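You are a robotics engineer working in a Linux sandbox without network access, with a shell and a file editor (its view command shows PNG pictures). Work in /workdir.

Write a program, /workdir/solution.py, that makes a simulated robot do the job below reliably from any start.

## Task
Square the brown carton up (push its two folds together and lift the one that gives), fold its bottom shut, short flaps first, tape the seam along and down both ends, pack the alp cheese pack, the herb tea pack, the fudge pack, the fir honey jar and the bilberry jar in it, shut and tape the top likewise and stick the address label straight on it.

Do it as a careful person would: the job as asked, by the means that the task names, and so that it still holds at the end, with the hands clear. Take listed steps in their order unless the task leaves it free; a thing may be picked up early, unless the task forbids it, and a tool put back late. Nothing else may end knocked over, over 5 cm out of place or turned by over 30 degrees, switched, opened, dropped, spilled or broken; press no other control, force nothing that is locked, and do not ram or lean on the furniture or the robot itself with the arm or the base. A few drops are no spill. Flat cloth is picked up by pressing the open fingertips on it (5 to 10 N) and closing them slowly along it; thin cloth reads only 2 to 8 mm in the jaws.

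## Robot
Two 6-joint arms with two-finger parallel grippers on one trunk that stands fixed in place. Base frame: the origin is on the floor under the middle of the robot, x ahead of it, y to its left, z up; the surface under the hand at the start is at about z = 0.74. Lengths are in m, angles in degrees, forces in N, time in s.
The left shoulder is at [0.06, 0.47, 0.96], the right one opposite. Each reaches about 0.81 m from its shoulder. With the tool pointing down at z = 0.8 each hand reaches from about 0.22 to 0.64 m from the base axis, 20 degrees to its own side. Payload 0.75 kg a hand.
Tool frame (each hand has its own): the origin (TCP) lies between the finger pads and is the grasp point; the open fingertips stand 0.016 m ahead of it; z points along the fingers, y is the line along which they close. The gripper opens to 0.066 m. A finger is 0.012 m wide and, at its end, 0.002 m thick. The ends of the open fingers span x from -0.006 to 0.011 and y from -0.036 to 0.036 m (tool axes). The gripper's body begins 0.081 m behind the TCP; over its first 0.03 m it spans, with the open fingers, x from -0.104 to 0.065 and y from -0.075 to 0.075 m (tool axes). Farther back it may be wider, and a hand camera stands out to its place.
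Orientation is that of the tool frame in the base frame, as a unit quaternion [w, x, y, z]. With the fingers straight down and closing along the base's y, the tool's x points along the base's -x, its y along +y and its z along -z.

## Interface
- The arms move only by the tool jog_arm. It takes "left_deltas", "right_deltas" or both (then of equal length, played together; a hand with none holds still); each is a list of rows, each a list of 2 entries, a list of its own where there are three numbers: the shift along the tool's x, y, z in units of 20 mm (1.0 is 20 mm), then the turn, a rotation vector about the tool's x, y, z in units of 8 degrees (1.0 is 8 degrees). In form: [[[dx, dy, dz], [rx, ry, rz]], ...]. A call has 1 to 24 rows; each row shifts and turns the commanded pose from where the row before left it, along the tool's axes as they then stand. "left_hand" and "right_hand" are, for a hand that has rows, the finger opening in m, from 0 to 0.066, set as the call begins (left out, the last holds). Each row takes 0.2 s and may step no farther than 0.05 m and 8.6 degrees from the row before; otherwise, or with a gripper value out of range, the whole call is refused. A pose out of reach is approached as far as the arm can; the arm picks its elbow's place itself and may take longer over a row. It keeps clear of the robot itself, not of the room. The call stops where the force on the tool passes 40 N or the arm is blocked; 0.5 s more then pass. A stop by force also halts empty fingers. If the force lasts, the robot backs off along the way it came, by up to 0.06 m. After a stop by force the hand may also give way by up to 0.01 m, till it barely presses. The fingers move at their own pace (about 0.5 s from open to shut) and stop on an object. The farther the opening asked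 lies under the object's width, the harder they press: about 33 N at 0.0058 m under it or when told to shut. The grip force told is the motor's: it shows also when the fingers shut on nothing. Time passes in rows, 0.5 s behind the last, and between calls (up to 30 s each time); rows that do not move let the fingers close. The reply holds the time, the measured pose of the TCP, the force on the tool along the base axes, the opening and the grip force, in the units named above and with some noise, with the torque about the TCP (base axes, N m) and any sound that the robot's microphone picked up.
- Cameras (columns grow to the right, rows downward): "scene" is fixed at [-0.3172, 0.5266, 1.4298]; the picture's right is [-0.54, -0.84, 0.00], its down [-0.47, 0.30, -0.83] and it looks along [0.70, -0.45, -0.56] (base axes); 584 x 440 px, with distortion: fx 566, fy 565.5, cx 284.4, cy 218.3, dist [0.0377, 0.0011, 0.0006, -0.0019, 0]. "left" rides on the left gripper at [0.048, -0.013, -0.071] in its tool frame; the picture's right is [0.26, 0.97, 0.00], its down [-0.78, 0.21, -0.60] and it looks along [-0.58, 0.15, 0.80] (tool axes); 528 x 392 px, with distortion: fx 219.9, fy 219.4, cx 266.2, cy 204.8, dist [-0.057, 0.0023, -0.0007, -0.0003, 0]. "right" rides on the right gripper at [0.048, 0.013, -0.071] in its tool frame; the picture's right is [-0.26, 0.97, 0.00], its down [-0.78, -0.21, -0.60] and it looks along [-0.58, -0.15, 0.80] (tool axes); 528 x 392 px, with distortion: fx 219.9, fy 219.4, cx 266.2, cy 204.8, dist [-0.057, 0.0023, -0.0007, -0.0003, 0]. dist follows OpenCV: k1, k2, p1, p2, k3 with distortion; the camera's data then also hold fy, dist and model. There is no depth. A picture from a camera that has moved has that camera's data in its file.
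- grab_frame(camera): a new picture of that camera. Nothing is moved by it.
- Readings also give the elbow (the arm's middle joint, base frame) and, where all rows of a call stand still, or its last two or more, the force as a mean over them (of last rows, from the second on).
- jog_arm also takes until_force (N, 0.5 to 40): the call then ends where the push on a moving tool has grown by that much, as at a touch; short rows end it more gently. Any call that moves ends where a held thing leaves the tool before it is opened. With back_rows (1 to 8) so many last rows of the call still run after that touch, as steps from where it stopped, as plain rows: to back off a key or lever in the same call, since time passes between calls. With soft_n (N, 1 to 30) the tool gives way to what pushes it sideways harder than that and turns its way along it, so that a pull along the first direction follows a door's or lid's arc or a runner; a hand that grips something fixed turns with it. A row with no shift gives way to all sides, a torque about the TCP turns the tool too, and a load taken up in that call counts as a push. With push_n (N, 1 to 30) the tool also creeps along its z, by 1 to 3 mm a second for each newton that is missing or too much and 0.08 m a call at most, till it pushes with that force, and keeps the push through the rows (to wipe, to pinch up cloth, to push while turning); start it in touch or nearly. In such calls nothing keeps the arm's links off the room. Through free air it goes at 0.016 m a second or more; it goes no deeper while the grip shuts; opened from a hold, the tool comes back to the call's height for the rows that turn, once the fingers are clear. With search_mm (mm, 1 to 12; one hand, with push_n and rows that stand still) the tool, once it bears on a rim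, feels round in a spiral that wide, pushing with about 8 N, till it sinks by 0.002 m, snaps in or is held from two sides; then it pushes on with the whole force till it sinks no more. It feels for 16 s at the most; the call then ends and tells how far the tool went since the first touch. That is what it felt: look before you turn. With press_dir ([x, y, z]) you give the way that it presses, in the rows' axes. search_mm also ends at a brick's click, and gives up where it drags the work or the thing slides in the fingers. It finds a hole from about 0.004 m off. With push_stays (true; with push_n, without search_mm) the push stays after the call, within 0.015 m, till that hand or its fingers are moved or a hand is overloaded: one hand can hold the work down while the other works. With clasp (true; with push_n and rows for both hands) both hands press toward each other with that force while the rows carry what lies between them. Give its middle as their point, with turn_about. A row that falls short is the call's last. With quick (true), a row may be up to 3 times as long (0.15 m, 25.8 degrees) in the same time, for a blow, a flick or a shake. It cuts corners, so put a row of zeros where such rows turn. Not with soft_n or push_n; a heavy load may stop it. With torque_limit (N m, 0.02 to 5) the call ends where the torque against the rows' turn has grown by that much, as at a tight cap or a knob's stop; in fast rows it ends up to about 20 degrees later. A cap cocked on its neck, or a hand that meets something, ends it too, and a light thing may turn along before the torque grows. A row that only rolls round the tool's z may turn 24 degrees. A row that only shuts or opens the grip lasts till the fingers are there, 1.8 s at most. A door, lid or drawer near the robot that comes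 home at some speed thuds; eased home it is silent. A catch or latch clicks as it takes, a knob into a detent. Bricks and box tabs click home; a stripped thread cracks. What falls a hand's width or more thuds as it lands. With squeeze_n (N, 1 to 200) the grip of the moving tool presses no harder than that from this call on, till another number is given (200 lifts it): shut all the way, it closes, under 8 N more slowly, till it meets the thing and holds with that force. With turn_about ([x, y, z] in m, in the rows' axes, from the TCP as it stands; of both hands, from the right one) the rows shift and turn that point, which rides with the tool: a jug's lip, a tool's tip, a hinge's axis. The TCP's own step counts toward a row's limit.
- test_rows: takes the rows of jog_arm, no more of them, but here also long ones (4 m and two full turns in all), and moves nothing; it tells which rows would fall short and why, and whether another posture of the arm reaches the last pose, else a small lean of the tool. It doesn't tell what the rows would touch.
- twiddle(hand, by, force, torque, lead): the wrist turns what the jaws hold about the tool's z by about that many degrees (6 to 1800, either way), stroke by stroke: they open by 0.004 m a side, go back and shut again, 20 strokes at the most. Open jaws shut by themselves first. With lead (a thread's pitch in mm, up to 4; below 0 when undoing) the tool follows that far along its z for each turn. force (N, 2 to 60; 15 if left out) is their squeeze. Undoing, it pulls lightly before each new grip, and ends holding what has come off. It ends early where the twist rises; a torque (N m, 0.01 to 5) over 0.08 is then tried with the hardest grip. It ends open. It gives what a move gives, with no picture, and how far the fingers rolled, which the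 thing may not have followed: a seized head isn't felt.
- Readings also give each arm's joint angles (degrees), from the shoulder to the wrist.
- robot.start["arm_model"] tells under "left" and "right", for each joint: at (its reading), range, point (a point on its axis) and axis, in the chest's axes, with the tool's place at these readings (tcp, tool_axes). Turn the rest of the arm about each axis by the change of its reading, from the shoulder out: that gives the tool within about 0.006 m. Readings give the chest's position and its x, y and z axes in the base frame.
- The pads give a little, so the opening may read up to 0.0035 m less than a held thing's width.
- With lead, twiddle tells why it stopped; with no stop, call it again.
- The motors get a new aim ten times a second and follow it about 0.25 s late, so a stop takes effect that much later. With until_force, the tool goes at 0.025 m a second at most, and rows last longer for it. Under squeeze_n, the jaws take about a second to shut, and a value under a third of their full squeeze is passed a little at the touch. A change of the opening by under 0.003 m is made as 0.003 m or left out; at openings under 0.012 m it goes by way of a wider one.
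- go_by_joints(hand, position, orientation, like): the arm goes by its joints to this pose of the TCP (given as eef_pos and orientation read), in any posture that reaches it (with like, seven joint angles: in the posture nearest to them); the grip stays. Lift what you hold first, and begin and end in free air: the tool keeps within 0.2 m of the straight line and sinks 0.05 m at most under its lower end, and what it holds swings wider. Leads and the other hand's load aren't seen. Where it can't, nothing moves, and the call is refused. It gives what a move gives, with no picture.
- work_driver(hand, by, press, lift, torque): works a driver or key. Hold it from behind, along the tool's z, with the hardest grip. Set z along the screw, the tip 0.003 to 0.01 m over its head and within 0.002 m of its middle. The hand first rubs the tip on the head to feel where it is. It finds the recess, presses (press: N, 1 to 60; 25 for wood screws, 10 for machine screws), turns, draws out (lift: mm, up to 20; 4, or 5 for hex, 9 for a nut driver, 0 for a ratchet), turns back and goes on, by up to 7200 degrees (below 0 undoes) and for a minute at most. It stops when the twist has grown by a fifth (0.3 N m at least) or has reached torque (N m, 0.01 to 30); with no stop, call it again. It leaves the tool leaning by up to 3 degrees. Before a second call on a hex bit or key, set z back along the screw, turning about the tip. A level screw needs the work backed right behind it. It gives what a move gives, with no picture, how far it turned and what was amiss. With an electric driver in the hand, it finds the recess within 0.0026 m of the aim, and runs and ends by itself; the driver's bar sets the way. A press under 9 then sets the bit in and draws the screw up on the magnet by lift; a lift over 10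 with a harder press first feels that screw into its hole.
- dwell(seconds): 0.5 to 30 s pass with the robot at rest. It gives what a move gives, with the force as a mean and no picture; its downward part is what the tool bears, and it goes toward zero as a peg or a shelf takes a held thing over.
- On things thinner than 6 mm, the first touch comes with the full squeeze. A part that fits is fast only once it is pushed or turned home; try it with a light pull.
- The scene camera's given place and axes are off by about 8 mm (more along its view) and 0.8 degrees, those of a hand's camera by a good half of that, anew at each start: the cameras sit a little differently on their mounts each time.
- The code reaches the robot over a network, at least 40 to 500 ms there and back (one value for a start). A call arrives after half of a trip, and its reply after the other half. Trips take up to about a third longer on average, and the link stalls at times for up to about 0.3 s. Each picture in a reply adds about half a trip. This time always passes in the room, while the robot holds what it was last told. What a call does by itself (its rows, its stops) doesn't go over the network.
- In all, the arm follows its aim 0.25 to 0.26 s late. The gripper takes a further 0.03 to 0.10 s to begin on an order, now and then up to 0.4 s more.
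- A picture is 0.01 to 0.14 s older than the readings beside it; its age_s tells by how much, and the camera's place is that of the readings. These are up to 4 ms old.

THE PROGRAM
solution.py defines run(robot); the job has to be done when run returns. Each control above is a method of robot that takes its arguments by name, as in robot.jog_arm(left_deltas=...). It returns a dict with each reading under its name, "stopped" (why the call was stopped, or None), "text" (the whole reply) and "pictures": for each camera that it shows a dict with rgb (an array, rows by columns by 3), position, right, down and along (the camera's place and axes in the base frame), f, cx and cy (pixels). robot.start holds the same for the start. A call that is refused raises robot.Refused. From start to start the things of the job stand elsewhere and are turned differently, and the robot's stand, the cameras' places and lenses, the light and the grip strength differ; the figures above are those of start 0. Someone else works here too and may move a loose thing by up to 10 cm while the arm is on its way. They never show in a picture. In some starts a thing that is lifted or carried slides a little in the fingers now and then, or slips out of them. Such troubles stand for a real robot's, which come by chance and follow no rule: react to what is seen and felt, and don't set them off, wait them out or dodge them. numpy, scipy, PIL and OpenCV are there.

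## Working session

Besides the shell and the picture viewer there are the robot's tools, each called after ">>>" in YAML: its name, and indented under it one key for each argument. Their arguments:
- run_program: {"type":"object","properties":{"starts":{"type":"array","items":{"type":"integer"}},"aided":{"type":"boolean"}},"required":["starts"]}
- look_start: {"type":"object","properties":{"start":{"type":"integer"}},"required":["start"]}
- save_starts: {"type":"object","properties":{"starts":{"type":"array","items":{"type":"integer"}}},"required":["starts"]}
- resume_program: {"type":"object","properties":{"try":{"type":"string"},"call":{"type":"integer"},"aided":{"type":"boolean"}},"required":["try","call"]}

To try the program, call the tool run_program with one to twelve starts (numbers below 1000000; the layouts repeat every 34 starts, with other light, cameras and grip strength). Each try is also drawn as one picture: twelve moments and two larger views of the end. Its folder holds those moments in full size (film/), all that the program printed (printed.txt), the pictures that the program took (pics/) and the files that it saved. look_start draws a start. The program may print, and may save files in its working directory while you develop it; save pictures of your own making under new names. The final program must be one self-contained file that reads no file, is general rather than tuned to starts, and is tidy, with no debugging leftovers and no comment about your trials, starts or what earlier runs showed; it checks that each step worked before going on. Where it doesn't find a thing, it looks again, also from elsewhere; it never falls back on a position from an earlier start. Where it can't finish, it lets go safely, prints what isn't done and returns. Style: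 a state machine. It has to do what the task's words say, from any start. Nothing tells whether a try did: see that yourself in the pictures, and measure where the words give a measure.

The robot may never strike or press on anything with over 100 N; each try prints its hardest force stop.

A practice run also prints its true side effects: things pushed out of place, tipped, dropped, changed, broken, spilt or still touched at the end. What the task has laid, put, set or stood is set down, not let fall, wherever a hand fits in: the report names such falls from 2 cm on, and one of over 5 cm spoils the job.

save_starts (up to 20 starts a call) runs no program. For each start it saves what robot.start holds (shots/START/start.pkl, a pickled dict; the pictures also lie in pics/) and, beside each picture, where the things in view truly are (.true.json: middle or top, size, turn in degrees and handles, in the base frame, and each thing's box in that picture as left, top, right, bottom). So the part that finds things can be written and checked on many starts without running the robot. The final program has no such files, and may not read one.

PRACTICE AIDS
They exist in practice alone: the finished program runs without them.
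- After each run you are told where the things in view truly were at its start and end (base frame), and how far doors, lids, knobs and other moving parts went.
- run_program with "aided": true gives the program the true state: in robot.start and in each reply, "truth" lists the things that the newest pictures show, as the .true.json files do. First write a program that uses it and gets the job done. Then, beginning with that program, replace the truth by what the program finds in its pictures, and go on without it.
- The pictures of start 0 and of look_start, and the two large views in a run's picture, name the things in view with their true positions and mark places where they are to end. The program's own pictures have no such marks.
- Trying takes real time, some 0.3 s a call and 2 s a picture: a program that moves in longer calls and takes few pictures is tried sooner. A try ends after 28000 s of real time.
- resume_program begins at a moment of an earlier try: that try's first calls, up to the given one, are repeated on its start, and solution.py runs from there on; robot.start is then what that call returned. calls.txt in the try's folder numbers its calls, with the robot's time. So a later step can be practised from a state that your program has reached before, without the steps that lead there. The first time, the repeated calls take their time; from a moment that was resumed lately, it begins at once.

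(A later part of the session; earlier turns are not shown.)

```bash
cd /workdir && cat src/p1_arm.py; grep -n "wrist_flex" -A8 src/p5_setup.py | head -80; cat tmp/near.py tmp/lat.py
```

```text
# ---------------------------------------------------------------- the arms

UPPER_ARM, FOREARM, HAND, ELBOW_BEND = 0.30594, 0.3, 0.2, 11.31
WRIST_REACH = 0.601
# The wrist stays bent to one side, because rows can't pass through its straight position.
JOINT_LOW = vec(-168, -98, 8, -168, 10, -168)
JOINT_HIGH = vec(168, 66, 172, 168, 121, 168)
JOINT_LEVER = np.radians(vec(0.5, 0.5, 0.4, 0.2, 0.2, 0.12))
JOINT_FRICTION = vec(0.1, 0.95, 0.48, 0.15, 0.15, 0.1)
JOINT_STIFFNESS = vec(160, 170, 150, 70, 45, 6)
FINGERTIP = 0.016
OPEN = 0.066
DOWN = axes_from(-Z, Y)
FINGER_RINGS = vec(0.001, 0.011, 0.023, 0.038, 0.055, 0.075)
TIP_BALLS = 12
HAND_BALLS = np.array([(0, y, -0.092, 0.02) for y in (-0.058, -0.03, 0, 0.03, 0.058)]
                      + [(0.05, y, -0.086, 0.017) for y in (-0.012, 0.012)]
                      + [(-0.082, 0, -0.12, 0.03), (-0.04, 0, -0.125, 0.026)]
                      + [(0, 0, z, 0.036) for z in (-0.128, -0.165, -0.2)])
NO_LOAD = np.zeros((0, 4))
ROBOT_BLOCKS = [Block.spanning((-0.3, -0.64, 0.6), (0.18, 0.64, 0.83)),
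                Block.spanning((-0.26, -0.06, 0.8), (-0.14, 0.06, 1.8))]


def at_tip(point, axes):
    """The tool pose with the fingertips at a point."""
    return pose(point - FINGERTIP * axes[:, 2], axes)


def leaning(degrees, toward):
    """Tool axes, pointing down but for a lean toward an azimuth, the jaws closing in the plane of the lean."""
    return spin(Z, toward + 90) @ spin(X, degrees) @ DOWN


class Arm:
    """One arm: its kinematics, its shape and what it was last told."""

    def __init__(self, name):
        self.name = name
        self.mirror = -1 if name == "left" else 1
        self.shoulder = vec(0.06, -0.47 * self.mirror, 0.96)
        self.offsets = np.zeros(6)      # true joint angles less their readings
        self.read = np.zeros(6)         # the joint angles that the motors report
        self.aim = np.zeros(6)          # the true joint angles wanted
        self.sent = np.zeros(6)         # the command that is to bring them about
        self.drift = np.zeros(6)        # the way that each joint last moved
        self.push = np.zeros(3)         # the force that the hand is to exert
        self.push_point = FINGERTIP * Z
        self.gap = OPEN
        self.shunned = []               # joint angles at which the robot would not go on
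        self.hold()

    def hold(self, frame=pose(axes=DOWN), balls=NO_LOAD, weight=0.0, max_tilt=120):
        """Notes what the hand holds: its frame in the tool's, balls round it, its weight and how far its z may tip."""
        self.load = np.c_[carry(frame, balls[:, :3]), balls[:, 3]]
        self.weight, self.upward, self.max_tilt = weight, frame[:3, 2], max_tilt

    def chain(self, q):
        """The elbow, the wrist, and the axes of the base, the forearm and the tool."""
        base = spin(Z, self.mirror * q[..., 0])
        elbow = self.shoulder + UPPER_ARM * (base @ spin(Y, q[..., 1] + ELBOW_BEND))[..., 2]
        fore = base @ spin(Y, q[..., 1] + q[..., 2])
        tool = fore @ spin(Z, self.mirror * q[..., 3]) @ spin(Y, q[..., 4]) @ spin(Z, self.mirror * q[..., 5])
        return elbow, elbow + FOREARM * fore[..., 2], base, fore, tool

    def tool(self, q):
        _, wrist, _, _, axes = self.chain(q)
        return pose(wrist + HAND * axes[..., 2], axes)

    def joints(self, frames):
        """Joint angles for tool poses, and how far inside its range the arm stays (degrees or mm)."""
        frames = np.asarray(frames)
        span = frames[..., :3, 3] - HAND * frames[..., :3, 2] - self.shoulder
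        reach = np.linalg.norm(span, axis=-1)
        fold = np.degrees(np.arccos(np.clip(
            (reach ** 2 - UPPER_ARM ** 2 - FOREARM ** 2) / (2 * UPPER_ARM * FOREARM), -1, 1)))
        upper = np.degrees(np.arccos(span[..., 2] / reach)
                           - np.arctan2(FOREARM * sin(fold), UPPER_ARM + FOREARM * cos(fold)))
        m = np.swapaxes(spin(Z, azimuth(span)) @ spin(Y, upper + fold), -1, -2) @ frames[..., :3, :3]
        q = np.stack([self.mirror * azimuth(span), upper - ELBOW_BEND, fold + ELBOW_BEND,
                      self.mirror * azimuth(m[..., :, 2]), np.degrees(np.arccos(np.clip(m[..., 2, 2], -1, 1))),
                      self.mirror * np.degrees(np.arctan2(m[..., 2, 1], -m[..., 2, 0]))], -1)
        return q, np.minimum(np.minimum(q - JOINT_LOW, JOINT_HIGH - q).min(-1), 1000 * (WRIST_REACH - reach))

    def drawn_in(self, frame):
        """A tool pose, shifted toward the shoulder as far as is needed to bring it well within reach."""
        span = frame[:3, 3] - HAND * frame[:3, 2] - self.shoulder
        return shifted(frame, -unit(span) * max(np.linalg.norm(span) + 0.012 - WRIST_REACH, 0))

    def leaned_in(self, frame, lever):
        """A tool pose, leaned toward the shoulder about a point so far below it, as is needed to bring it well within reach."""
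        foot = frame[:3, 3] - lever * Z
        poses = pose(foot, spin(np.cross(Z, self.shoulder - foot), np.arange(16))) @ shifted(frame, -foot)
        return poses[np.argmax(np.minimum(self.joints(poses)[1], 12))]

    def give(self, q, force):
        """How far the joints yield when the hand exerts a force."""
        elbow, wrist, base, fore, tool = self.chain(q)
        point = wrist + tool @ (HAND * Z + self.push_point)
        axes = [self.mirror * Z, base[:, 1], base[:, 1], self.mirror * fore[:, 2],
                (fore @ spin(Z, self.mirror * q[3]))[:, 1], self.mirror * tool[:, 2]]
        pivots = np.array([self.shoulder, self.shoulder, elbow, wrist, wrist, wrist])
        return np.degrees(np.cross(axes, point - pivots) @ force / JOINT_STIFFNESS)

    def hand_balls(self, gap, load):
        """Balls (x, y, z, radius) that fill the hand and its load, in the tool frame, fingertips first."""
        radius = np.minimum(0.001 + 0.195 * FINGER_RINGS, 0.012)
        width = np.minimum(0.006 + 0.39 * FINGER_RINGS, 0.03) - radius
        fingers = [(a * w, b * (gap / 2 + r), FINGERTIP - d, r)
                   for d, r, w in zip(FINGER_RINGS, radius, width) for a in (-1, 1) for b in (-1, 1)]
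        return np.vstack([fingers, HAND_BALLS, load])

    def balls(self, q, gap=None, load=None):
        """Centres and radii of balls that fill the arm, for each row of joint angles. The upper arm's come last."""
        hand = self.hand_balls(self.gap if gap is None else gap, self.load if load is None else load)
        elbow, wrist, _, _, tool = self.chain(np.atleast_2d(q))
        centres = [wrist[:, None] + (hand[:, :3] + HAND * Z) @ np.swapaxes(tool, 1, 2),
                   wrist[:, None] + vec(0.15, 0.3, 0.45, 0.6, 0.8)[:, None] * (elbow - wrist)[:, None],
                   elbow[:, None] + vec(0, 0.25, 0.5, 0.75, 1)[:, None] * (self.shoulder - elbow)[:, None],
                   np.broadcast_to(self.shoulder - 0.08 * Z, (len(tool), 1, 3))]
        return np.concatenate(centres, 1), np.r_[hand[:, 3], [0.038] * 5, 0.055, 0.045, 0.045, 0.045, 0.08, 0.1]

    def apart(self, q, other, gap=None):
        """The room left to the balls of the other arm, for each row of joint angles."""
        centres, radii = self.balls(q, gap)
        distances = np.linalg.norm(centres[:, :, None] - other[0][:, None], axis=-1)
        return (distances - radii[:, None] - other[1]).min((1, 2)) - 0.008

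    def rooms(self, q, blocks, other=None, gap=None, touching=False):
        """The room between the arm and each obstacle, for each row of joint angles.

        other holds the balls of the other arm. With touching, the fingertips and the load don't count.
        """
        centres, radii = self.balls(q, gap)
        moving = np.arange(len(radii) - 6)
        if touching:
            moving = np.r_[TIP_BALLS:len(moving) - 5 - len(self.load), moving[-5:]]
        points, sizes = centres[:, moving], radii[moving]
        room = [(block.distance(points) - sizes).min(1) for block in blocks + ROBOT_BLOCKS]
        room.append((points[..., 2] - TABLE - sizes).min(1))
        own = np.linalg.norm(points[:, :-5, None] - centres[:, None, -5:], axis=-1)
        room.append((own - sizes[:-5, None] - radii[-5:]).min((1, 2)) - 0.008)
        if other is not None:
            room.append(self.apart(q, other, gap))
        return np.array(room)

    def clearance(self, *arguments):
        return self.rooms(*arguments).min(0)

    @property
    def where(self):
        """The tool's pose as measured."""
        return self.tool(self.read + self.offsets)

    @property
    def target(self):
        return self.tool(self.aim)

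    @property
    def tip(self):
        return carry(self.where, FINGERTIP * Z)


def joint_line(points, spacing):
    """Evenly spaced joint angles along a chain of joint angles, both ends included."""
    points = np.array(points)
    along = np.r_[0, np.cumsum(np.linalg.norm(np.diff(points, axis=0) * JOINT_LEVER, axis=1) + 1e-9)]
    marks = np.linspace(0, along[-1], int(along[-1] / spacing) + 2)
    return np.column_stack([np.interp(marks, along, joint) for joint in points.T])


def find_route(arm, goal, blocks, other, gap):
    """A chain of joint angles from the arm's aim to a goal that keeps clear of everything, or None."""
    ends = np.array([arm.aim, goal])
    end_rooms = arm.rooms(ends, blocks, other, gap)[:, None] - 0.003
    least_upright = min(cos(arm.max_tilt), arm.target[2, :3] @ arm.upward - 0.03)
    rng = np.random.default_rng(0)

    def clear(a, b):
        line = joint_line([a, b], 0.015)
        from_ends = np.linalg.norm((line[:, None] - ends) * JOINT_LEVER, axis=-1)
        wanted = np.minimum((end_rooms + 0.12 * from_ends).min(2), 0.022)
        return (np.all(arm.tool(line)[:, 2, :3] @ arm.upward > least_upright)
                and np.all(arm.rooms(line, blocks, other, gap) > wanted))

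    def length(chain):
        return np.linalg.norm(np.diff(chain, axis=0) * JOINT_LEVER, axis=1).sum()

    def shortened(chain):
        for _ in range(60):
            marks = joint_line(chain, 0.03)
            i, j = np.sort(rng.choice(len(marks), 2, replace=False))
            along = np.array([length(chain[:k + 1]) for k in range(len(chain))]) / length(chain) * (len(marks) - 1)
            shorter = np.vstack([chain[along < i], marks[[i, j]], chain[along > j + 1e-6]])
            if length(shorter) < length(chain) - 0.01 and clear(marks[i], marks[j]):
                chain = shorter
        return chain

    if clear(*ends):
        return ends
    trees = [[ends[:1]], [ends[1:]]]
    for k in range(1200):
        grown, opposite = trees[k % 2], trees[1 - k % 2]
        if k < 12:
            sample = arm.joints(shifted(arm.tool(ends[k % 2]), 0.04 * (1 + k // 2) * Z))[0]
        else:
            sample = ends[0] + rng.uniform(-0.2, 1.2, 6) * (ends[1] - ends[0]) + rng.normal(0, 30, 6)
        sample = np.clip(sample, JOINT_LOW + (3, 3, 22, 3, 3, 3), JOINT_HIGH - 3)
        branch = min(grown, key=lambda chain: length([chain[-1], sample]))
        node = branch[-1] + (sample - branch[-1]) * min(1, rng.uniform(0.04, 0.3) / length([branch[-1], sample]))
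        if not clear(branch[-1], node):
            continue
        grown.append(np.vstack([branch, node]))
        for meeting in sorted(opposite, key=lambda chain: length([chain[-1], node]))[:2]:
            if clear(node, meeting[-1]):
                chain = np.vstack([grown[-1], meeting[::-1]])
                return shortened(chain[::-1] if k % 2 else chain)
    return None


class Body:
    """Moves the two arms and keeps their readings."""

    def __init__(self, robot):
        self.robot = robot
        self.left, self.right = self.arms = Arm("left"), Arm("right")
        self.sounds = []
        self.note(robot.start)
        for arm in self.arms:
            self.adopt(arm)

    def other(self, arm):
        return self.right if arm is self.left else self.left

    def note(self, reply):
        self.reply = reply
        if reply.get("heard"):
            self.sounds.append(str(reply["heard"]))
        for arm in self.arms:
            w, x, y, z = reply[arm.name + "_orientation"]
            frame = pose(reply[arm.name + "_eef_pos"], Rotation.from_quat([x, y, z, w]).as_matrix())
            arm.read = arm.joints(frame)[0]

    @staticmethod
    def adopt(arm):
        """Takes the measured pose as the commanded one, as the robot does after a stop."""
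        arm.sent, arm.aim = arm.read.copy(), arm.read + arm.offsets
        arm.drift, arm.push = np.zeros(6), np.zeros(3)

    def opening(self, arm):
        return self.reply[arm.name + "_finger_gap"]

    def force(self, arm):
        return vec(*self.reply[arm.name + "_contact_force"])

    def play(self, tracks, rest=1, push=None, gaps=None, **options):
        """Follows rows of joint angles, leading the soft joints by their friction and by the push wanted."""
        count = len(next(iter(tracks.values())))
        states = {}
        for arm, track in tracks.items():
            force = vec(*(push or {}).get(arm, arm.push))
            aim, drift, rows = arm.aim, arm.drift, [np.r_[arm.sent, arm.aim, arm.drift, arm.push]]
            for k, q in enumerate(track, 1):
                now = arm.push + (force - arm.push) * k / count
                drift, aim = np.clip(drift + (q - aim) / 0.15, -1, 1), q
                rows.append(np.r_[q - arm.offsets + JOINT_FRICTION * drift + arm.give(q, now + arm.weight * Z), q, drift, now])
            states[arm] = np.array(rows)
        parts = np.ones(count)
        for arm, rows in states.items():
            frames = arm.tool(rows[:, :6])
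            parts = np.maximum.reduce([parts, np.linalg.norm(np.diff(frames[:, :3, 3], axis=0), axis=1) / 0.042,
                                       np.linalg.norm(turn_between(frames[:-1], frames[1:]), axis=1) / 7.8])
        marks = np.r_[0, np.concatenate([k + np.arange(1, n + 1) / n for k, n in enumerate(np.ceil(parts))]),
                      [count] * rest]
        for arm, rows in states.items():
            states[arm] = np.column_stack([np.interp(marks, np.arange(count + 1), column) for column in rows.T])
        for arm, gap in (gaps or {}).items():
            options[arm.name + "_hand"] = arm.gap = float(gap)
        for first in range(0, len(marks) - 1, 24):
            self.send({arm: rows[first:first + 25] for arm, rows in states.items()}, options)

    def send(self, states, options):
        deltas = {}
        for arm, rows in states.items():
            frames = arm.tool(rows[:, :6])
            shifts = np.einsum("nij,ni->nj", frames[:-1, :3, :3], np.diff(frames[:, :3, 3], axis=0))
            turns = turn_between(frames[:-1], frames[1:])
            deltas[arm.name + "_deltas"] = np.stack([shifts / 0.02, turns / 8], 1).tolist()
            arm.sent, arm.aim, arm.drift, arm.push = np.split(rows[-1], [6, 12, 18])
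        self.note(self.robot.jog_arm(**deltas, **options))
        short = any("out of reach" in key for key in self.reply)
        if short or self.reply["stopped"]:
            for arm in states:
                self.adopt(arm)
                arm.shunned += [arm.aim] if short else []
            raise Trouble("a pose was out of reach" if short else f"the arm stopped: {self.reply['stopped']}")

    def move(self, ways, step=0.025, turn=6.0, rows=1, **options):
        """Goes in straight lines through one or more tool poses for each arm, the arms in step."""
        ways = {arm: np.concatenate([[arm.target], np.reshape(way, (-1, 4, 4))]) for arm, way in ways.items()}
        counts = rows
        for way in ways.values():
            counts = np.maximum(counts, np.maximum(np.linalg.norm(np.diff(way[:, :3, 3], axis=0), axis=1) / step,
                                                   np.linalg.norm(turn_between(way[:-1], way[1:]), axis=1) / turn))
        counts = np.ceil(counts - 1e-6)
        tracks = {}
        for arm, way in ways.items():
            frames = np.concatenate([between(a, b, np.arange(1, n + 1) / n) for a, b, n in zip(way, way[1:], counts)])
            tracks[arm], margins = arm.joints(frames)
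            jumps = np.abs(np.diff(np.vstack([arm.aim, tracks[arm]]), axis=0))
            if margins.min() < min(-3, arm.joints(way[0])[1] - 1) or jumps.max() > 60:
                raise Trouble(f"the {arm.name} arm can't follow its way")
        self.play(tracks, **options)

    def stay(self, *arms, **options):
        self.move({arm: arm.target for arm in arms}, **options)

    def grip(self, arm, gap, **options):
        self.stay(arm, gaps={arm: gap}, rest=4, **options)

    def feel(self, directions, limit, stride=0.004):
        """Moves hands on till each meets something, and leaves them just touching. Tells how far each went."""
        def resistance(arm):
            return (1500 * (arm.target - arm.where)[:3, 3] - self.force(arm)) @ directions[arm]

        starts = {arm: arm.target for arm in directions}
        idle = {arm: np.clip(resistance(arm), 0, 7) for arm in directions}
        for _ in range(int(limit / stride) + 3):
            free = [arm for arm in directions if resistance(arm) < idle[arm] + 12]
            if not free:
                break
            self.move({arm: shifted(arm.target, stride * directions[arm]) for arm in free})
        else:
            raise Trouble("a hand did not meet what it felt for")
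        gone = {arm: ((arm.where - starts[arm])[:3, 3] @ way) * way for arm, way in directions.items()}
        self.move({arm: shifted(starts[arm], gone[arm]) for arm in directions}, rest=0)
        return gone

    def settle(self, *arms):
        """In free air, learns how far each arm sags under its command, to make up for it from now on."""
        for arm in arms:
            arm.sent = arm.sent + 0.7 * np.clip(arm.read + arm.offsets - arm.aim, -3, 3)

    def trim(self, *arms, tolerance=0.0015):
        """In free air, moves the hands on till they are measured where they were told to go."""
        for _ in range(2):
            goals = {arm: arm.target for arm in arms if np.linalg.norm(
                carry(arm.where, arm.push_point) - carry(arm.target, arm.push_point)) > tolerance}
            for arm in goals:
                error = np.clip(arm.read + arm.offsets - arm.aim, -4, 4)
                arm.aim, arm.sent = arm.aim + error, arm.sent + error
            if goals:
                self.move(goals, rest=1)

    def travel(self, goals, blocks, gaps=None):
        """Takes the arms to tool poses (or joint angles) by routes that keep clear of the blocks and each other."""
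        goals = {arm: goal if goal.ndim == 1 else arm.joints(goal)[0] for arm, goal in goals.items()}
        gaps = gaps or {}
        if any(arm.joints(arm.tool(q))[1] < -3 or q[2] < 16 for arm, q in goals.items()):
            raise Trouble("a goal is out of reach")
        for order in itertools.permutations(goals):
            routes, standing = {}, {arm: arm.aim for arm in self.arms}
            for arm in order:
                other = self.other(arm)
                route = find_route(arm, goals[arm], blocks, other.balls(standing[other]), gaps.get(arm))
                if route is None:
                    break
                routes[arm], standing[arm] = route, goals[arm]
            else:
                break
        else:
            raise Trouble("no clear route")
        lines = {arm: joint_line(route, 0.035) for arm, route in routes.items()}
        count = max(map(len, lines.values()))
        even = {arm: line[np.minimum(np.arange(count), len(line) - 1)] for arm, line in lines.items()}
        together = len(even) == 1 or self.left.apart(even[self.left], self.right.balls(even[self.right])).min() > 0.025
        for batch in [even] if together else [{arm: line} for arm, line in lines.items()]:
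            self.play({arm: line[1:] for arm, line in batch.items()}, rest=2,
                      push={arm: np.zeros(3) for arm in batch}, gaps={arm: gaps[arm] for arm in batch if arm in gaps})
            self.settle(*batch)

128:def wrist_flex(tilt):
129-    """How far the roller runs beside where the motors tell, as the loaded wrist gives."""
130-    return np.interp(tilt, (0, 50, 58, 63), (0.001, 0.004, 0.008, 0.016))
131-
132-
133-def footprints(frames):
134-    """Points round the foot of the standing carton, for each of some frames."""
135-    frames = np.array(frames)
136-    points = outline((-END, -SIDE), (END, SIDE), np.eye(4)) @ np.swapaxes(frames[:, :3, :3], 1, 2) + frames[:, None, :3, 3]
--
442:        guns = np.array(frames)[:, None] @ np.array([shifted(roller_at(*stage), -1.45 * wrist_flex(stage[2]) * Y) for stage in stages])
443-        grips = [gun_in_hand(GUN_DROOP + more) for more in (-4, 4)] if self.held is None else [self.held]
444-        hands = guns[:, int(self.held is not None):, None] @ np.linalg.inv(grips)
445-        margins = self.right.joints(hands.reshape(-1, 4, 4))[1].reshape(len(guns), -1).min(1)
446-        balls = GUN_BALLS[:, :3] @ np.swapaxes(guns[..., :3, :3], -1, -2) + guns[..., None, :3, 3]
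447-        clear = np.min([(block.distance(balls) - GUN_BALLS[:, 3]).min((1, 2))
448-                        for block in self.blocks(self.gun, carton=False) + ROBOT_BLOCKS], 0)
449-        return np.maximum(1 - margins / 10, 0) ** 2 + np.maximum(1 - clear / 0.015, 0) ** 2
450-
import glob,re,sys,numpy as np
rows=[]
for f in sorted(sum((glob.glob(f'/workdir/runs/{p}_*/printed.txt') for p in sys.argv[1:]),[])):
    cur=None
    for l in open(f):
        m=re.match(r'\[(\d+) \d+s\] \[(\S+) (\S+) (\S+) ?\].*true \[(\S+) (\S+) (\S+)\] own \[(\S+) (\S+) (\S+)\] box \[(\S+) (\S+) (\S+)\] (\S+)',l)
        if not m: continue
        g=m.groups(); v=[float(x) for x in g[1:]]
        if v[0]==0.115: cur={'run':f.split('/')[-2],'top':v[11]<840,'s':[]}; rows.append(cur)
        if cur is not None and v[0]>0.1 and v[2]>50: cur['s'].append(v)
for top in False,True:
    print('top' if top else 'bottom')
    for r in rows:
        if r['top']!=top: continue
        s=np.array(r['s']); k=max(i for i in range(len(s)) if s[i,1]>0.011)
        print(r['run'][:3],r['run'][9:].ljust(3),f"lvl {s[0,5]:.0f}/{s[0,8]:<3.0f} n{k} pass {s[k,3]:.0f},{s[k,5]:3.0f}/{s[k,8]:<3.0f} |",' '.join(f"{v[3]:.0f},{v[5]:3.0f}/{v[8]:<3.0f}" for v in s[k+1:]),f"| moved {np.linalg.norm(s[-1,9:11]-s[0,9:11]):.0f} {s[-1,12]-s[0,12]:.0f}")
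import glob,re,sys,numpy as np
rows=[]
for f in sorted(sum((glob.glob(f'/workdir/runs/{p}_*/printed.txt') for p in sys.argv[1:]),[])):
    cur=None
    for l in open(f):
        m=re.match(r'\[(\d+) \d+s\] \[(\S+) (\S+) (\S+) ?\].*true \[(\S+) (\S+) (\S+)\] own \[(\S+) (\S+) (\S+)\] box \[(\S+) (\S+) (\S+)\] (\S+)',l)
        if not m: continue
        g=m.groups(); key=(g[1],g[2])
        if key==('-0.148','-0.058'): cur={'run':f.split('/')[-2],'top':int(g[12])<840,'az':g[13],'xy':g[10:12]}; rows.append(cur)
        if cur is not None: cur[key]=(int(g[4]),int(g[5]),int(g[6]),int(g[8]))
keys=[('-0.136','-0.042'),('-0.136','-0.008'),('-0.075','0.012'),('0.02','0.012'),('0.115','0.012'),('0.136','-0.012'),('0.136','-0.025'),('0.136','-0.04'),('0.136','-0.054')]
for top in False,True:
    print('top' if top else 'bottom')
    for r in rows:
        if r['top']==top: print(r['run'],r['xy'],r['az'],' '.join(f"{r[k][1]:3d}/{r[k][3]:<3d}" if k in r else '   -   ' for k in keys),'| z',r.get(keys[0],[0]*3)[2],r.get(keys[-1],[0]*3)[2])
```

```bash
cd /workdir && cat src/p9_job.py; cat src/dev.py; cat tools/res.py; cat tools/mk.sh tools/final.py; cat exp/j.py; ls runs | tail -40
```

```text
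# ---------------------------------------------------------------- the state machine

# Each state is a method, which may name the state to go on with. Otherwise the next one in this table follows.
STATES = {
    "survey": "find the things on the table",
    "gather": "bring the goods within easy reach",
    "make_room": "make room for squaring",
    "square": "square the carton up",
    "true_up": "make its walls stay square",
    "stand_up": "stand it on end",
    "fold_short_flaps": "fold the short flaps",
    "fold_long_flaps": "fold the long flaps",
    "place_for_taping": "place the carton for taping",
    "fetch_gun": "take up the tape gun",
    "tape": "tape the seam",
    "return_gun": "put the tape gun back",
    "check_tape": "check the tape",
    "turn_over": "turn the carton over",
    "align": "place it for packing",
    "splay": "open its top",
    "pick": "take up the goods",
    "put": "pack the goods",
    "peel_label": "peel the label off",
    "stick_label": "stick the label on",
    "press_label": "press the label down",
    "tidy_gun": "leave the tape gun where it belongs",
    "rest": "take the hands clear",
}
# After trouble a state is tried again, but after these the carton has to be sought first.
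RECOVERIES = {"square": "make_room", "stand_up": "find_fallen", "turn_over": "find_turned",
              "fold_short_flaps": "bring_back", "fold_long_flaps": "bring_back"}
TRIES = 4
SLIPS = 20                  # so many things may slip out of the hands before that counts against the tries


class Job(Label):
    def __init__(self, robot):
        super().__init__(robot)
        self.state = self.task = "survey"
        self.failures, self.slips = Counter(), 0

    def step(self):
        """Runs one state. After trouble the hands withdraw, and the robot looks afresh and tries again."""
        order = [*STATES, "done"]
        stage = self.state, self.upright, self.packed
        self.task, self.attempt = self.state if self.state in STATES else self.task, self.failures[stage]
        try:
            self.state = getattr(self, self.state)() or order[order.index(self.state) + 1]
        except (Trouble, self.robot.Refused) as trouble:
            print(f"While trying to {STATES[self.task]}: {trouble}.")
            say('TROUBLE', [(f.name, f.lineno) for f in traceback.extract_tb(trouble.__traceback__)][1:4])
            slipped = self.withdraw()
            self.slips += slipped
            self.failures[stage] += not slipped or self.slips > SLIPS
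            if self.failures[stage] >= TRIES:
                self.state = "give_up"
            else:
                self.state = getattr(trouble, "then", None) or RECOVERIES.get(self.state, self.state)

    def withdraw(self):
        """Lets go of all that the hands aren't meant to hold and backs them off. Tells whether a load has left them."""
        body, loads = self.body, sum(len(arm.load) for arm in self.arms)
        with suppress(Trouble, self.robot.Refused):
            body.move({arm: arm.where for arm in self.arms}, rows=2, rest=3, push=dict.fromkeys(self.arms, 0 * Z))
        if self.taken and not self.holds_thing():
            self.lose_thing()
        if self.held is not None and not self.holds_gun():
            self.lose_gun()
        for arm in self.arms:
            if not len(arm.load) and arm.gap <= 0.02 and body.opening(arm) > 0.0005:
                with suppress(Trouble, self.robot.Refused):
                    body.grip(arm, min(body.opening(arm) + 0.015, OPEN))
        goals = {arm: self.way_out(arm) for arm in self.arms}
        for arms in self.arms, [self.left], [self.right]:
            with suppress(Trouble, self.robot.Refused):
                body.move({arm: goals[arm] for arm in arms}, step=0.012)
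        return sum(len(arm.load) for arm in self.arms) < loads

    def way_out(self, arm):
        """A pose a little back and up for a hand that is close to something."""
        close = arm.clearance(arm.aim, self.blocks())[0] < 0.05
        poses = [shifted(arm.target, up * Z) @ pose(-back * Z) for back, up in ((0.04, 0.04), (0, 0.05), (0.04, 0))]
        return next((hand for hand in poses if close and arm.joints(hand)[1] > -2), arm.target)

    def rest(self):
        self.travel({arm: RESTING for arm in self.arms}, {arm: OPEN for arm in self.arms if not len(arm.load)})

    def give_up(self):
        """Puts down what the hands hold, takes them clear and tells what is left."""
        for needed, action in ((self.taken, self.put_aside), (self.held is not None, self.return_gun),
                               (self.pinch, self.return_label), (True, self.rest)):
            if needed:
                with suppress(Trouble, self.robot.Refused):
                    action()
        end = "top" if self.upright else "bottom"
        print(f"Giving up at the carton's {end}, with {self.packed} of {len(self.goods)} goods packed. "
              f"Not done: {STATES[self.task]}, and all that follows it.")
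        return "done"


def run(robot):
    job = Job(robot)
    while job.state != "done":
        job.step()

# ================================================================ development wrapper
import pickle, time, traceback, io, os
np.set_printoptions(precision=3, suppress=True, linewidth=200)
class Tap:
    def __init__(s, robot):
        s.robot, s.start, s.Refused, s.n, s.truth, s.shots, s.last, s.fresh = robot, robot.start, robot.Refused, 0, {}, [], robot.start, []
        s.keep(robot.start)
    def keep(s, r):
        if 'truth' in r: s.fresh = r['truth']
        for t in r.get('truth') or []: s.truth[t['name']] = dict(t, n=s.n)
        if 'left_eef_pos' in r: s.last = r
    def __getattr__(s, name):
        f = getattr(s.robot, name)
        def call(**k):
            r = f(**k); s.n += 1; s.keep(r)
            if 'left_eef_pos' in r: LOG.append(dict(n=s.n, t=r['time'], truth=r.get('truth'), stopped=r['stopped'], heard=r.get('heard'), text=' '.join(f'{x}: {r[x]}' for x in r if 'reach' in x), **{h: dict(pos=r[h+'_eef_pos'], quat=r[h+'_orientation'], q=r[h+'_joint angles'], F=r[h+'_contact_force'], gap=r[h+'_finger_gap'], aim=a.aim.copy(), off=a.offsets.copy(), push=a.push.copy()) for h, a in zip(('left','right'), BODY[0].arms)}))
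            if name == 'jog_arm' and LOG[-1]['text']: print('      REACH', s.n, LOG[-1]['text'][:300])
            if name == 'grab_frame':
                b = BODY[0]
                s.shots.append(dict(n=s.n, cam=k['camera'], truth=r.get('truth'), read=[a.read.copy() for a in b.arms], gap=[b.opening(a) for a in b.arms], load=[a.load for a in b.arms], offsets=[a.offsets.copy() for a in b.arms]))
            return r
        return call
class Dump(pickle.Pickler):
    def persistent_id(s, o):
        if isinstance(o, Tap): return 'tap'
        if isinstance(o, type) and globals().get(o.__name__) is o and o.__module__ == Tap.__module__: return o.__name__
class Load(pickle.Unpickler):
    def persistent_load(s, name): return TAP[0] if name == 'tap' else globals()[name]
TAP, BODY, LOG, VERBOSE = [], [], [], False
_init = Body.__init__
def _body(s, robot): BODY[:] = [s]; _init(s, robot)
Body.__init__ = _body
def run(robot):
    TAP[:] = [Tap(robot)]; t0 = time.time()
    try: main(TAP[0])
    except Exception as e: print('EXC', repr(e)[:300], [(f.name, f.lineno) for f in traceback.extract_tb(e.__traceback__)][2:])
    pickle.dump(TAP[0].shots, open('shots.pkl', 'wb')); pickle.dump(LOG, open('log.pkl', 'wb')); print(f'calls {TAP[0].n} real {time.time()-t0:.0f}s cpu {time.process_time():.0f}s'); print(' ' * 6000)

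def say(*a): print(f'[{TAP[0].n} {BODY[0].reply["time"]:.0f}s]',' '.join(' '.join(map(str,a)).split()).replace('[ ','[').replace('. ',' ').replace('.]',']'))
def wall(): return ([t['now'] for t in TAP[0].fresh if t['name'] in('brown carton left wall','brown carton right wall')]+[None])[0]
def true_box():
    T={t['name'][13:]:t for t in TAP[0].fresh or [] if t['name'].startswith('brown carton')}
    V={'back bottom flap':(-.056,0,.08675),'front bottom flap':(-.056,0,-.08675),'back top flap':(.056,0,.08675),'front top flap':(.056,0,-.08675),
       'left bottom flap':(-.052,.12175,0),'right bottom flap':(-.052,-.12175,0),'left top flap':(.052,.12175,0),'right top flap':(.052,-.12175,0)}
    a=[(V[k],T[k]['pivot']) for k in V if k in T]
    if len(a)<3: return 'unseen'
    m=np.array([x[0] for x in a]); w=np.array([x[1] for x in a]); R=Rotation.align_vectors(w-w.mean(0),m-m.mean(0))[0].as_matrix(); c=w.mean(0)-R@m.mean(0)
    ax=[t['axis'] for k,t in T.items() if k[:4] in('back','fron') and 'flap' in k]
    return f"{c} az {wrap(azimuth(vec(*ax[0]))-90,180)+90 if ax else 0:.0f} up {R[2,0]:.2f} "+' '.join(f"{k[0]}{k.split()[1][0].upper()}{t['now']:.0f}" for k,t in sorted(T.items()) if 'now' in t and abs(t['now'])>1.5)
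_found=Carton.found
def found(s,views,*a):
    c,r=_found(s,views,*a); say('  box',c.frame[:3,3],f'az {wrap(azimuth(c.frame[:3,0])-90,180)+90:.0f} sh {c.shear:.0f}',c.upper.round(),f'sup {r.support:.2f}','| true',true_box())
    FITS.append(dict(n=TAP[0].n,k=len(views),frame=c.frame,shear=c.shear,upper=c.upper.copy(),lower=c.lower,before=(s.frame,s.shear,s.upper.copy()),args=a)); return c,r
Carton.found=found; FITS=[]
_find=Thing.find
def find(s,views,*a):
    ok=_find(s,views,*a); t=TAP[0].truth.get(s.name if 'gun' not in s.name else 'red tape gun')
    if len(views)<10 or not ok: say('  thing',s.name,ok and s.place,t and (t['centre'],t.get('yaw')))
    return ok
Thing.find=find
def drive(robot,resume=None,until='done',state=None,fix=None):
    if resume:
        robot.n=resume[1]; job=Load(open(f'/workdir/runs/{resume[0]}/snap_{resume[1]}.pkl','rb')).load(); BODY[:]=[job.body]
        for a in job.arms:
            for k,v in Arm(a.name).__dict__.items(): a.__dict__.setdefault(k,v)
        if not hasattr(job,'fields'):
            st=pickle.load(open(f"/workdir/shots/{int(resume[0].split('start')[1])%34}/start.pkl",'rb')); b=Body.__new__(Body); b.left,b.right=b.arms=Arm('left'),Arm('right'); b.sounds=[]; b.note(st)
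            job.fields={a:View(Camera(a.name,c),st['pictures'][a.name],[c],[OPEN]) for a,c in zip(job.arms,b.arms)}
        if state: job.state=state
        if fix: fix(job)
    else: job=Job(robot)
    for v in job.fields.values(): v.rgb=v.brightness=v.roughness=None
    try:
        while job.state not in(until,'done'):
            Dump(open(f'snap_{robot.n}.pkl','wb')).dump(job); say(job.state); job.step()
        Dump(open(f'snap_{robot.n}.pkl','wb')).dump(job); say('end')
    finally:
        pickle.dump(dict(fits=FITS,offsets=[a.offsets for a in job.arms],cams=[(c.correction,c.table_colour) for c in job.cameras.values()]),open('extra.pkl','wb'))
    return job
def true_carton(job):
    T={t['name'][13:]:t for t in TAP[0].fresh or [] if t['name'].startswith('brown carton')}
    V={'back bottom flap':(-.056,0,.08675),'front bottom flap':(-.056,0,-.08675),'back top flap':(.056,0,.08675),'front top flap':(.056,0,-.08675),
       'left bottom flap':(-.052,.12175,0),'right bottom flap':(-.052,-.12175,0),'left top flap':(.052,.12175,0),'right top flap':(.052,-.12175,0)}
    P={'':(0,0,-.08675),'back wall':(0,0,.08675),'left wall':(0,.12175,0),'right wall':(0,-.12175,0)}
    a=[(V[k],T[k]['pivot']) for k in V if k in T]+[(P[k],T[k]['centre']) for k in P if k in T]
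    if len(a)<3: return None
    m=np.array([x[0] for x in a]); w=np.array([x[1] for x in a]); R=Rotation.align_vectors(w-w.mean(0),m-m.mean(0))[0].as_matrix(); c=w.mean(0)-R@m.mean(0)
    x=R[:,1]*np.sign(R[:,1]@job.carton.frame[:3,0]); z=R[:,0]*np.sign(R[:,0]@job.carton.frame[:3,2])
    return pose(c,np.column_stack([x,np.cross(z,x),z]))
def true_gun_frame(job):
    t=[t for t in TAP[0].fresh or [] if t['name']=='red tape gun']
    if not t: return None
    t=t[0]; c=vec(*t['centre']); v=c-vec(*t['handles'][0]); y=-job.right.where[:3,1]
    R=Rotation.align_vectors([unit(v),y],[unit(vec(0.094,0.0163,0)),Y],weights=[10,1])[0].as_matrix()
    return pose(c-R@vec(-0.141,0.051,0.029),R)
def true_gun(job):
    G,C=true_gun_frame(job),true_carton(job)
    if G is None or C is None: return 'unseen'
    b=within(job.carton.frame,carry(job.right.where@job.held,ROLLER))-TOP*Z
    fl=[round(t['now']) for t in TAP[0].fresh if 'flap' in t['name'] and t['name'][13:17] in('back','fron') and ('top' if job.upright else 'bottom') in t['name']]
    return f"true {((within(C,carry(G,ROLLER))-TOP*Z)*1000).round()} own {(b*1000).round()} box {(C[:3,3]*1000).round()} {azimuth(C[:3,0]):.0f} {min(fl+[99])} F {(job.body.force(job.right)@C[:3,:3]).round()} {(job.body.force(job.left)@C[:3,:3]).round()}"
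def mark(job): Dump(open(f'snap_{TAP[0].n}.pkl','wb')).dump(job); say('mark')
def true_thing(job, thing):
    t=[t for t in (job.snap('left','right','scene') and 0 or TAP[0].truth.values()) if t['name']==thing.name and t['n']>TAP[0].n-3]; C=true_carton(job)
    if not t or C is None: return 'unseen'
    return f"{(within(C,vec(*t[0]['centre']))*1000).round()} yaw {wrap(t[0].get('yaw',0)-azimuth(C[:3,0]),180):.0f} box {(C[:3,3]*1000).round()} {azimuth(C[:3,0]):.0f} { {k:v for k,v in t[0].items() if k not in ('name','box','centre','yaw','n','size')} }"
def true_label(job):
    t=[t for t in TAP[0].fresh or [] if t['name']=='address label']; C=true_carton(job)
    if C is None: C=job.carton.frame
    if not t: return 'unseen'
    return f"{((within(C,vec(*t[0]['centre']))-TOP*Z)*1000).round()} yaw {wrap(t[0].get('yaw',0)+90-azimuth(C[:3,0]),180):.0f} tilt {t[0].get('tilt')} {t[0].get('foot_top_z')}"
"""res.py RUN_startN:call[:until[:state]] ... : builds a solution.py that resumes whichever of these moments it is started from"""
import sys,pickle,os
rows=[]
for a in sys.argv[1:]:
    p=a.split(':')+['','']; L=pickle.load(open(f'/workdir/runs/{p[0]}/log.pkl','rb')); e=[e for e in L if e['n']<=int(p[1])][-1]
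    assert os.path.exists(f'/workdir/runs/{p[0]}/snap_{p[1]}.pkl'),a
    rows.append((list(map(float,e['left']['pos']))+list(map(float,e['right']['pos']))+[e['t']/1000],p[0],int(p[1]),p[2] or 'done',p[3] or None))
extra=open('/workdir/exp/x.py').read() if os.environ.get('X') else 'fix=None\n'
open('/workdir/exp/r.py','w').write(extra+f'''def main(robot):
    s=robot.start; here=np.r_[s['left_eef_pos'],s['right_eef_pos'],s['time']/1000]
    _,run,call,until,state=min({rows!r},key=lambda r:np.linalg.norm(here-r[0]))
    print('RESUME',run,call); drive(robot,(run,call),until=until,state=state,fix=fix)
''')
os.system('bash /workdir/tools/mk.sh r')
#!/bin/bash
cd /workdir; cat src/p[0-9]_*.py src/dev.py exp/$1.py > solution.py; python3 -m pyflakes solution.py 2>/dev/null | grep -v -e 'imported but unused' -e 'redefinition' | head; python3 -c "import ast;ast.parse(open('solution.py').read())"
"""builds the final program: the sources without the development lines"""
import glob,re,sys
s=''.join(open(f).read() for f in sorted(glob.glob('/workdir/src/p[0-9]_*.py')))
s=''.join(l for l in s.splitlines(True) if not l.lstrip().startswith('say('))
s=re.sub(r'\n{4,}','\n\n\n',s)
assert 'say(' not in s and 'true_' not in s.replace('true_up','')
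open(sys.argv[1] if len(sys.argv)>1 else '/workdir/solution.py','w').write(s); compile(s,'s','exec'); print(len(s.splitlines()),'lines')
def main(robot): drive(robot)
096_start124
096_start125
096_start126
096_start127
096_start128
096_start129
096_start130
096_start131
096_start132
096_start133
096_start134
097_start121
098_start135
098_start136
098_start137
098_start138
098_start139
098_start140
098_start141
098_start142
098_start144
098_start155
098_start158
098_start163
099_start138
100_start171
100_start172
100_start173
100_start174
100_start175
100_start176
100_start177
100_start178
100_start179
100_start184
100_start189
100_start202
101_start171
101_start173
102_start173
```

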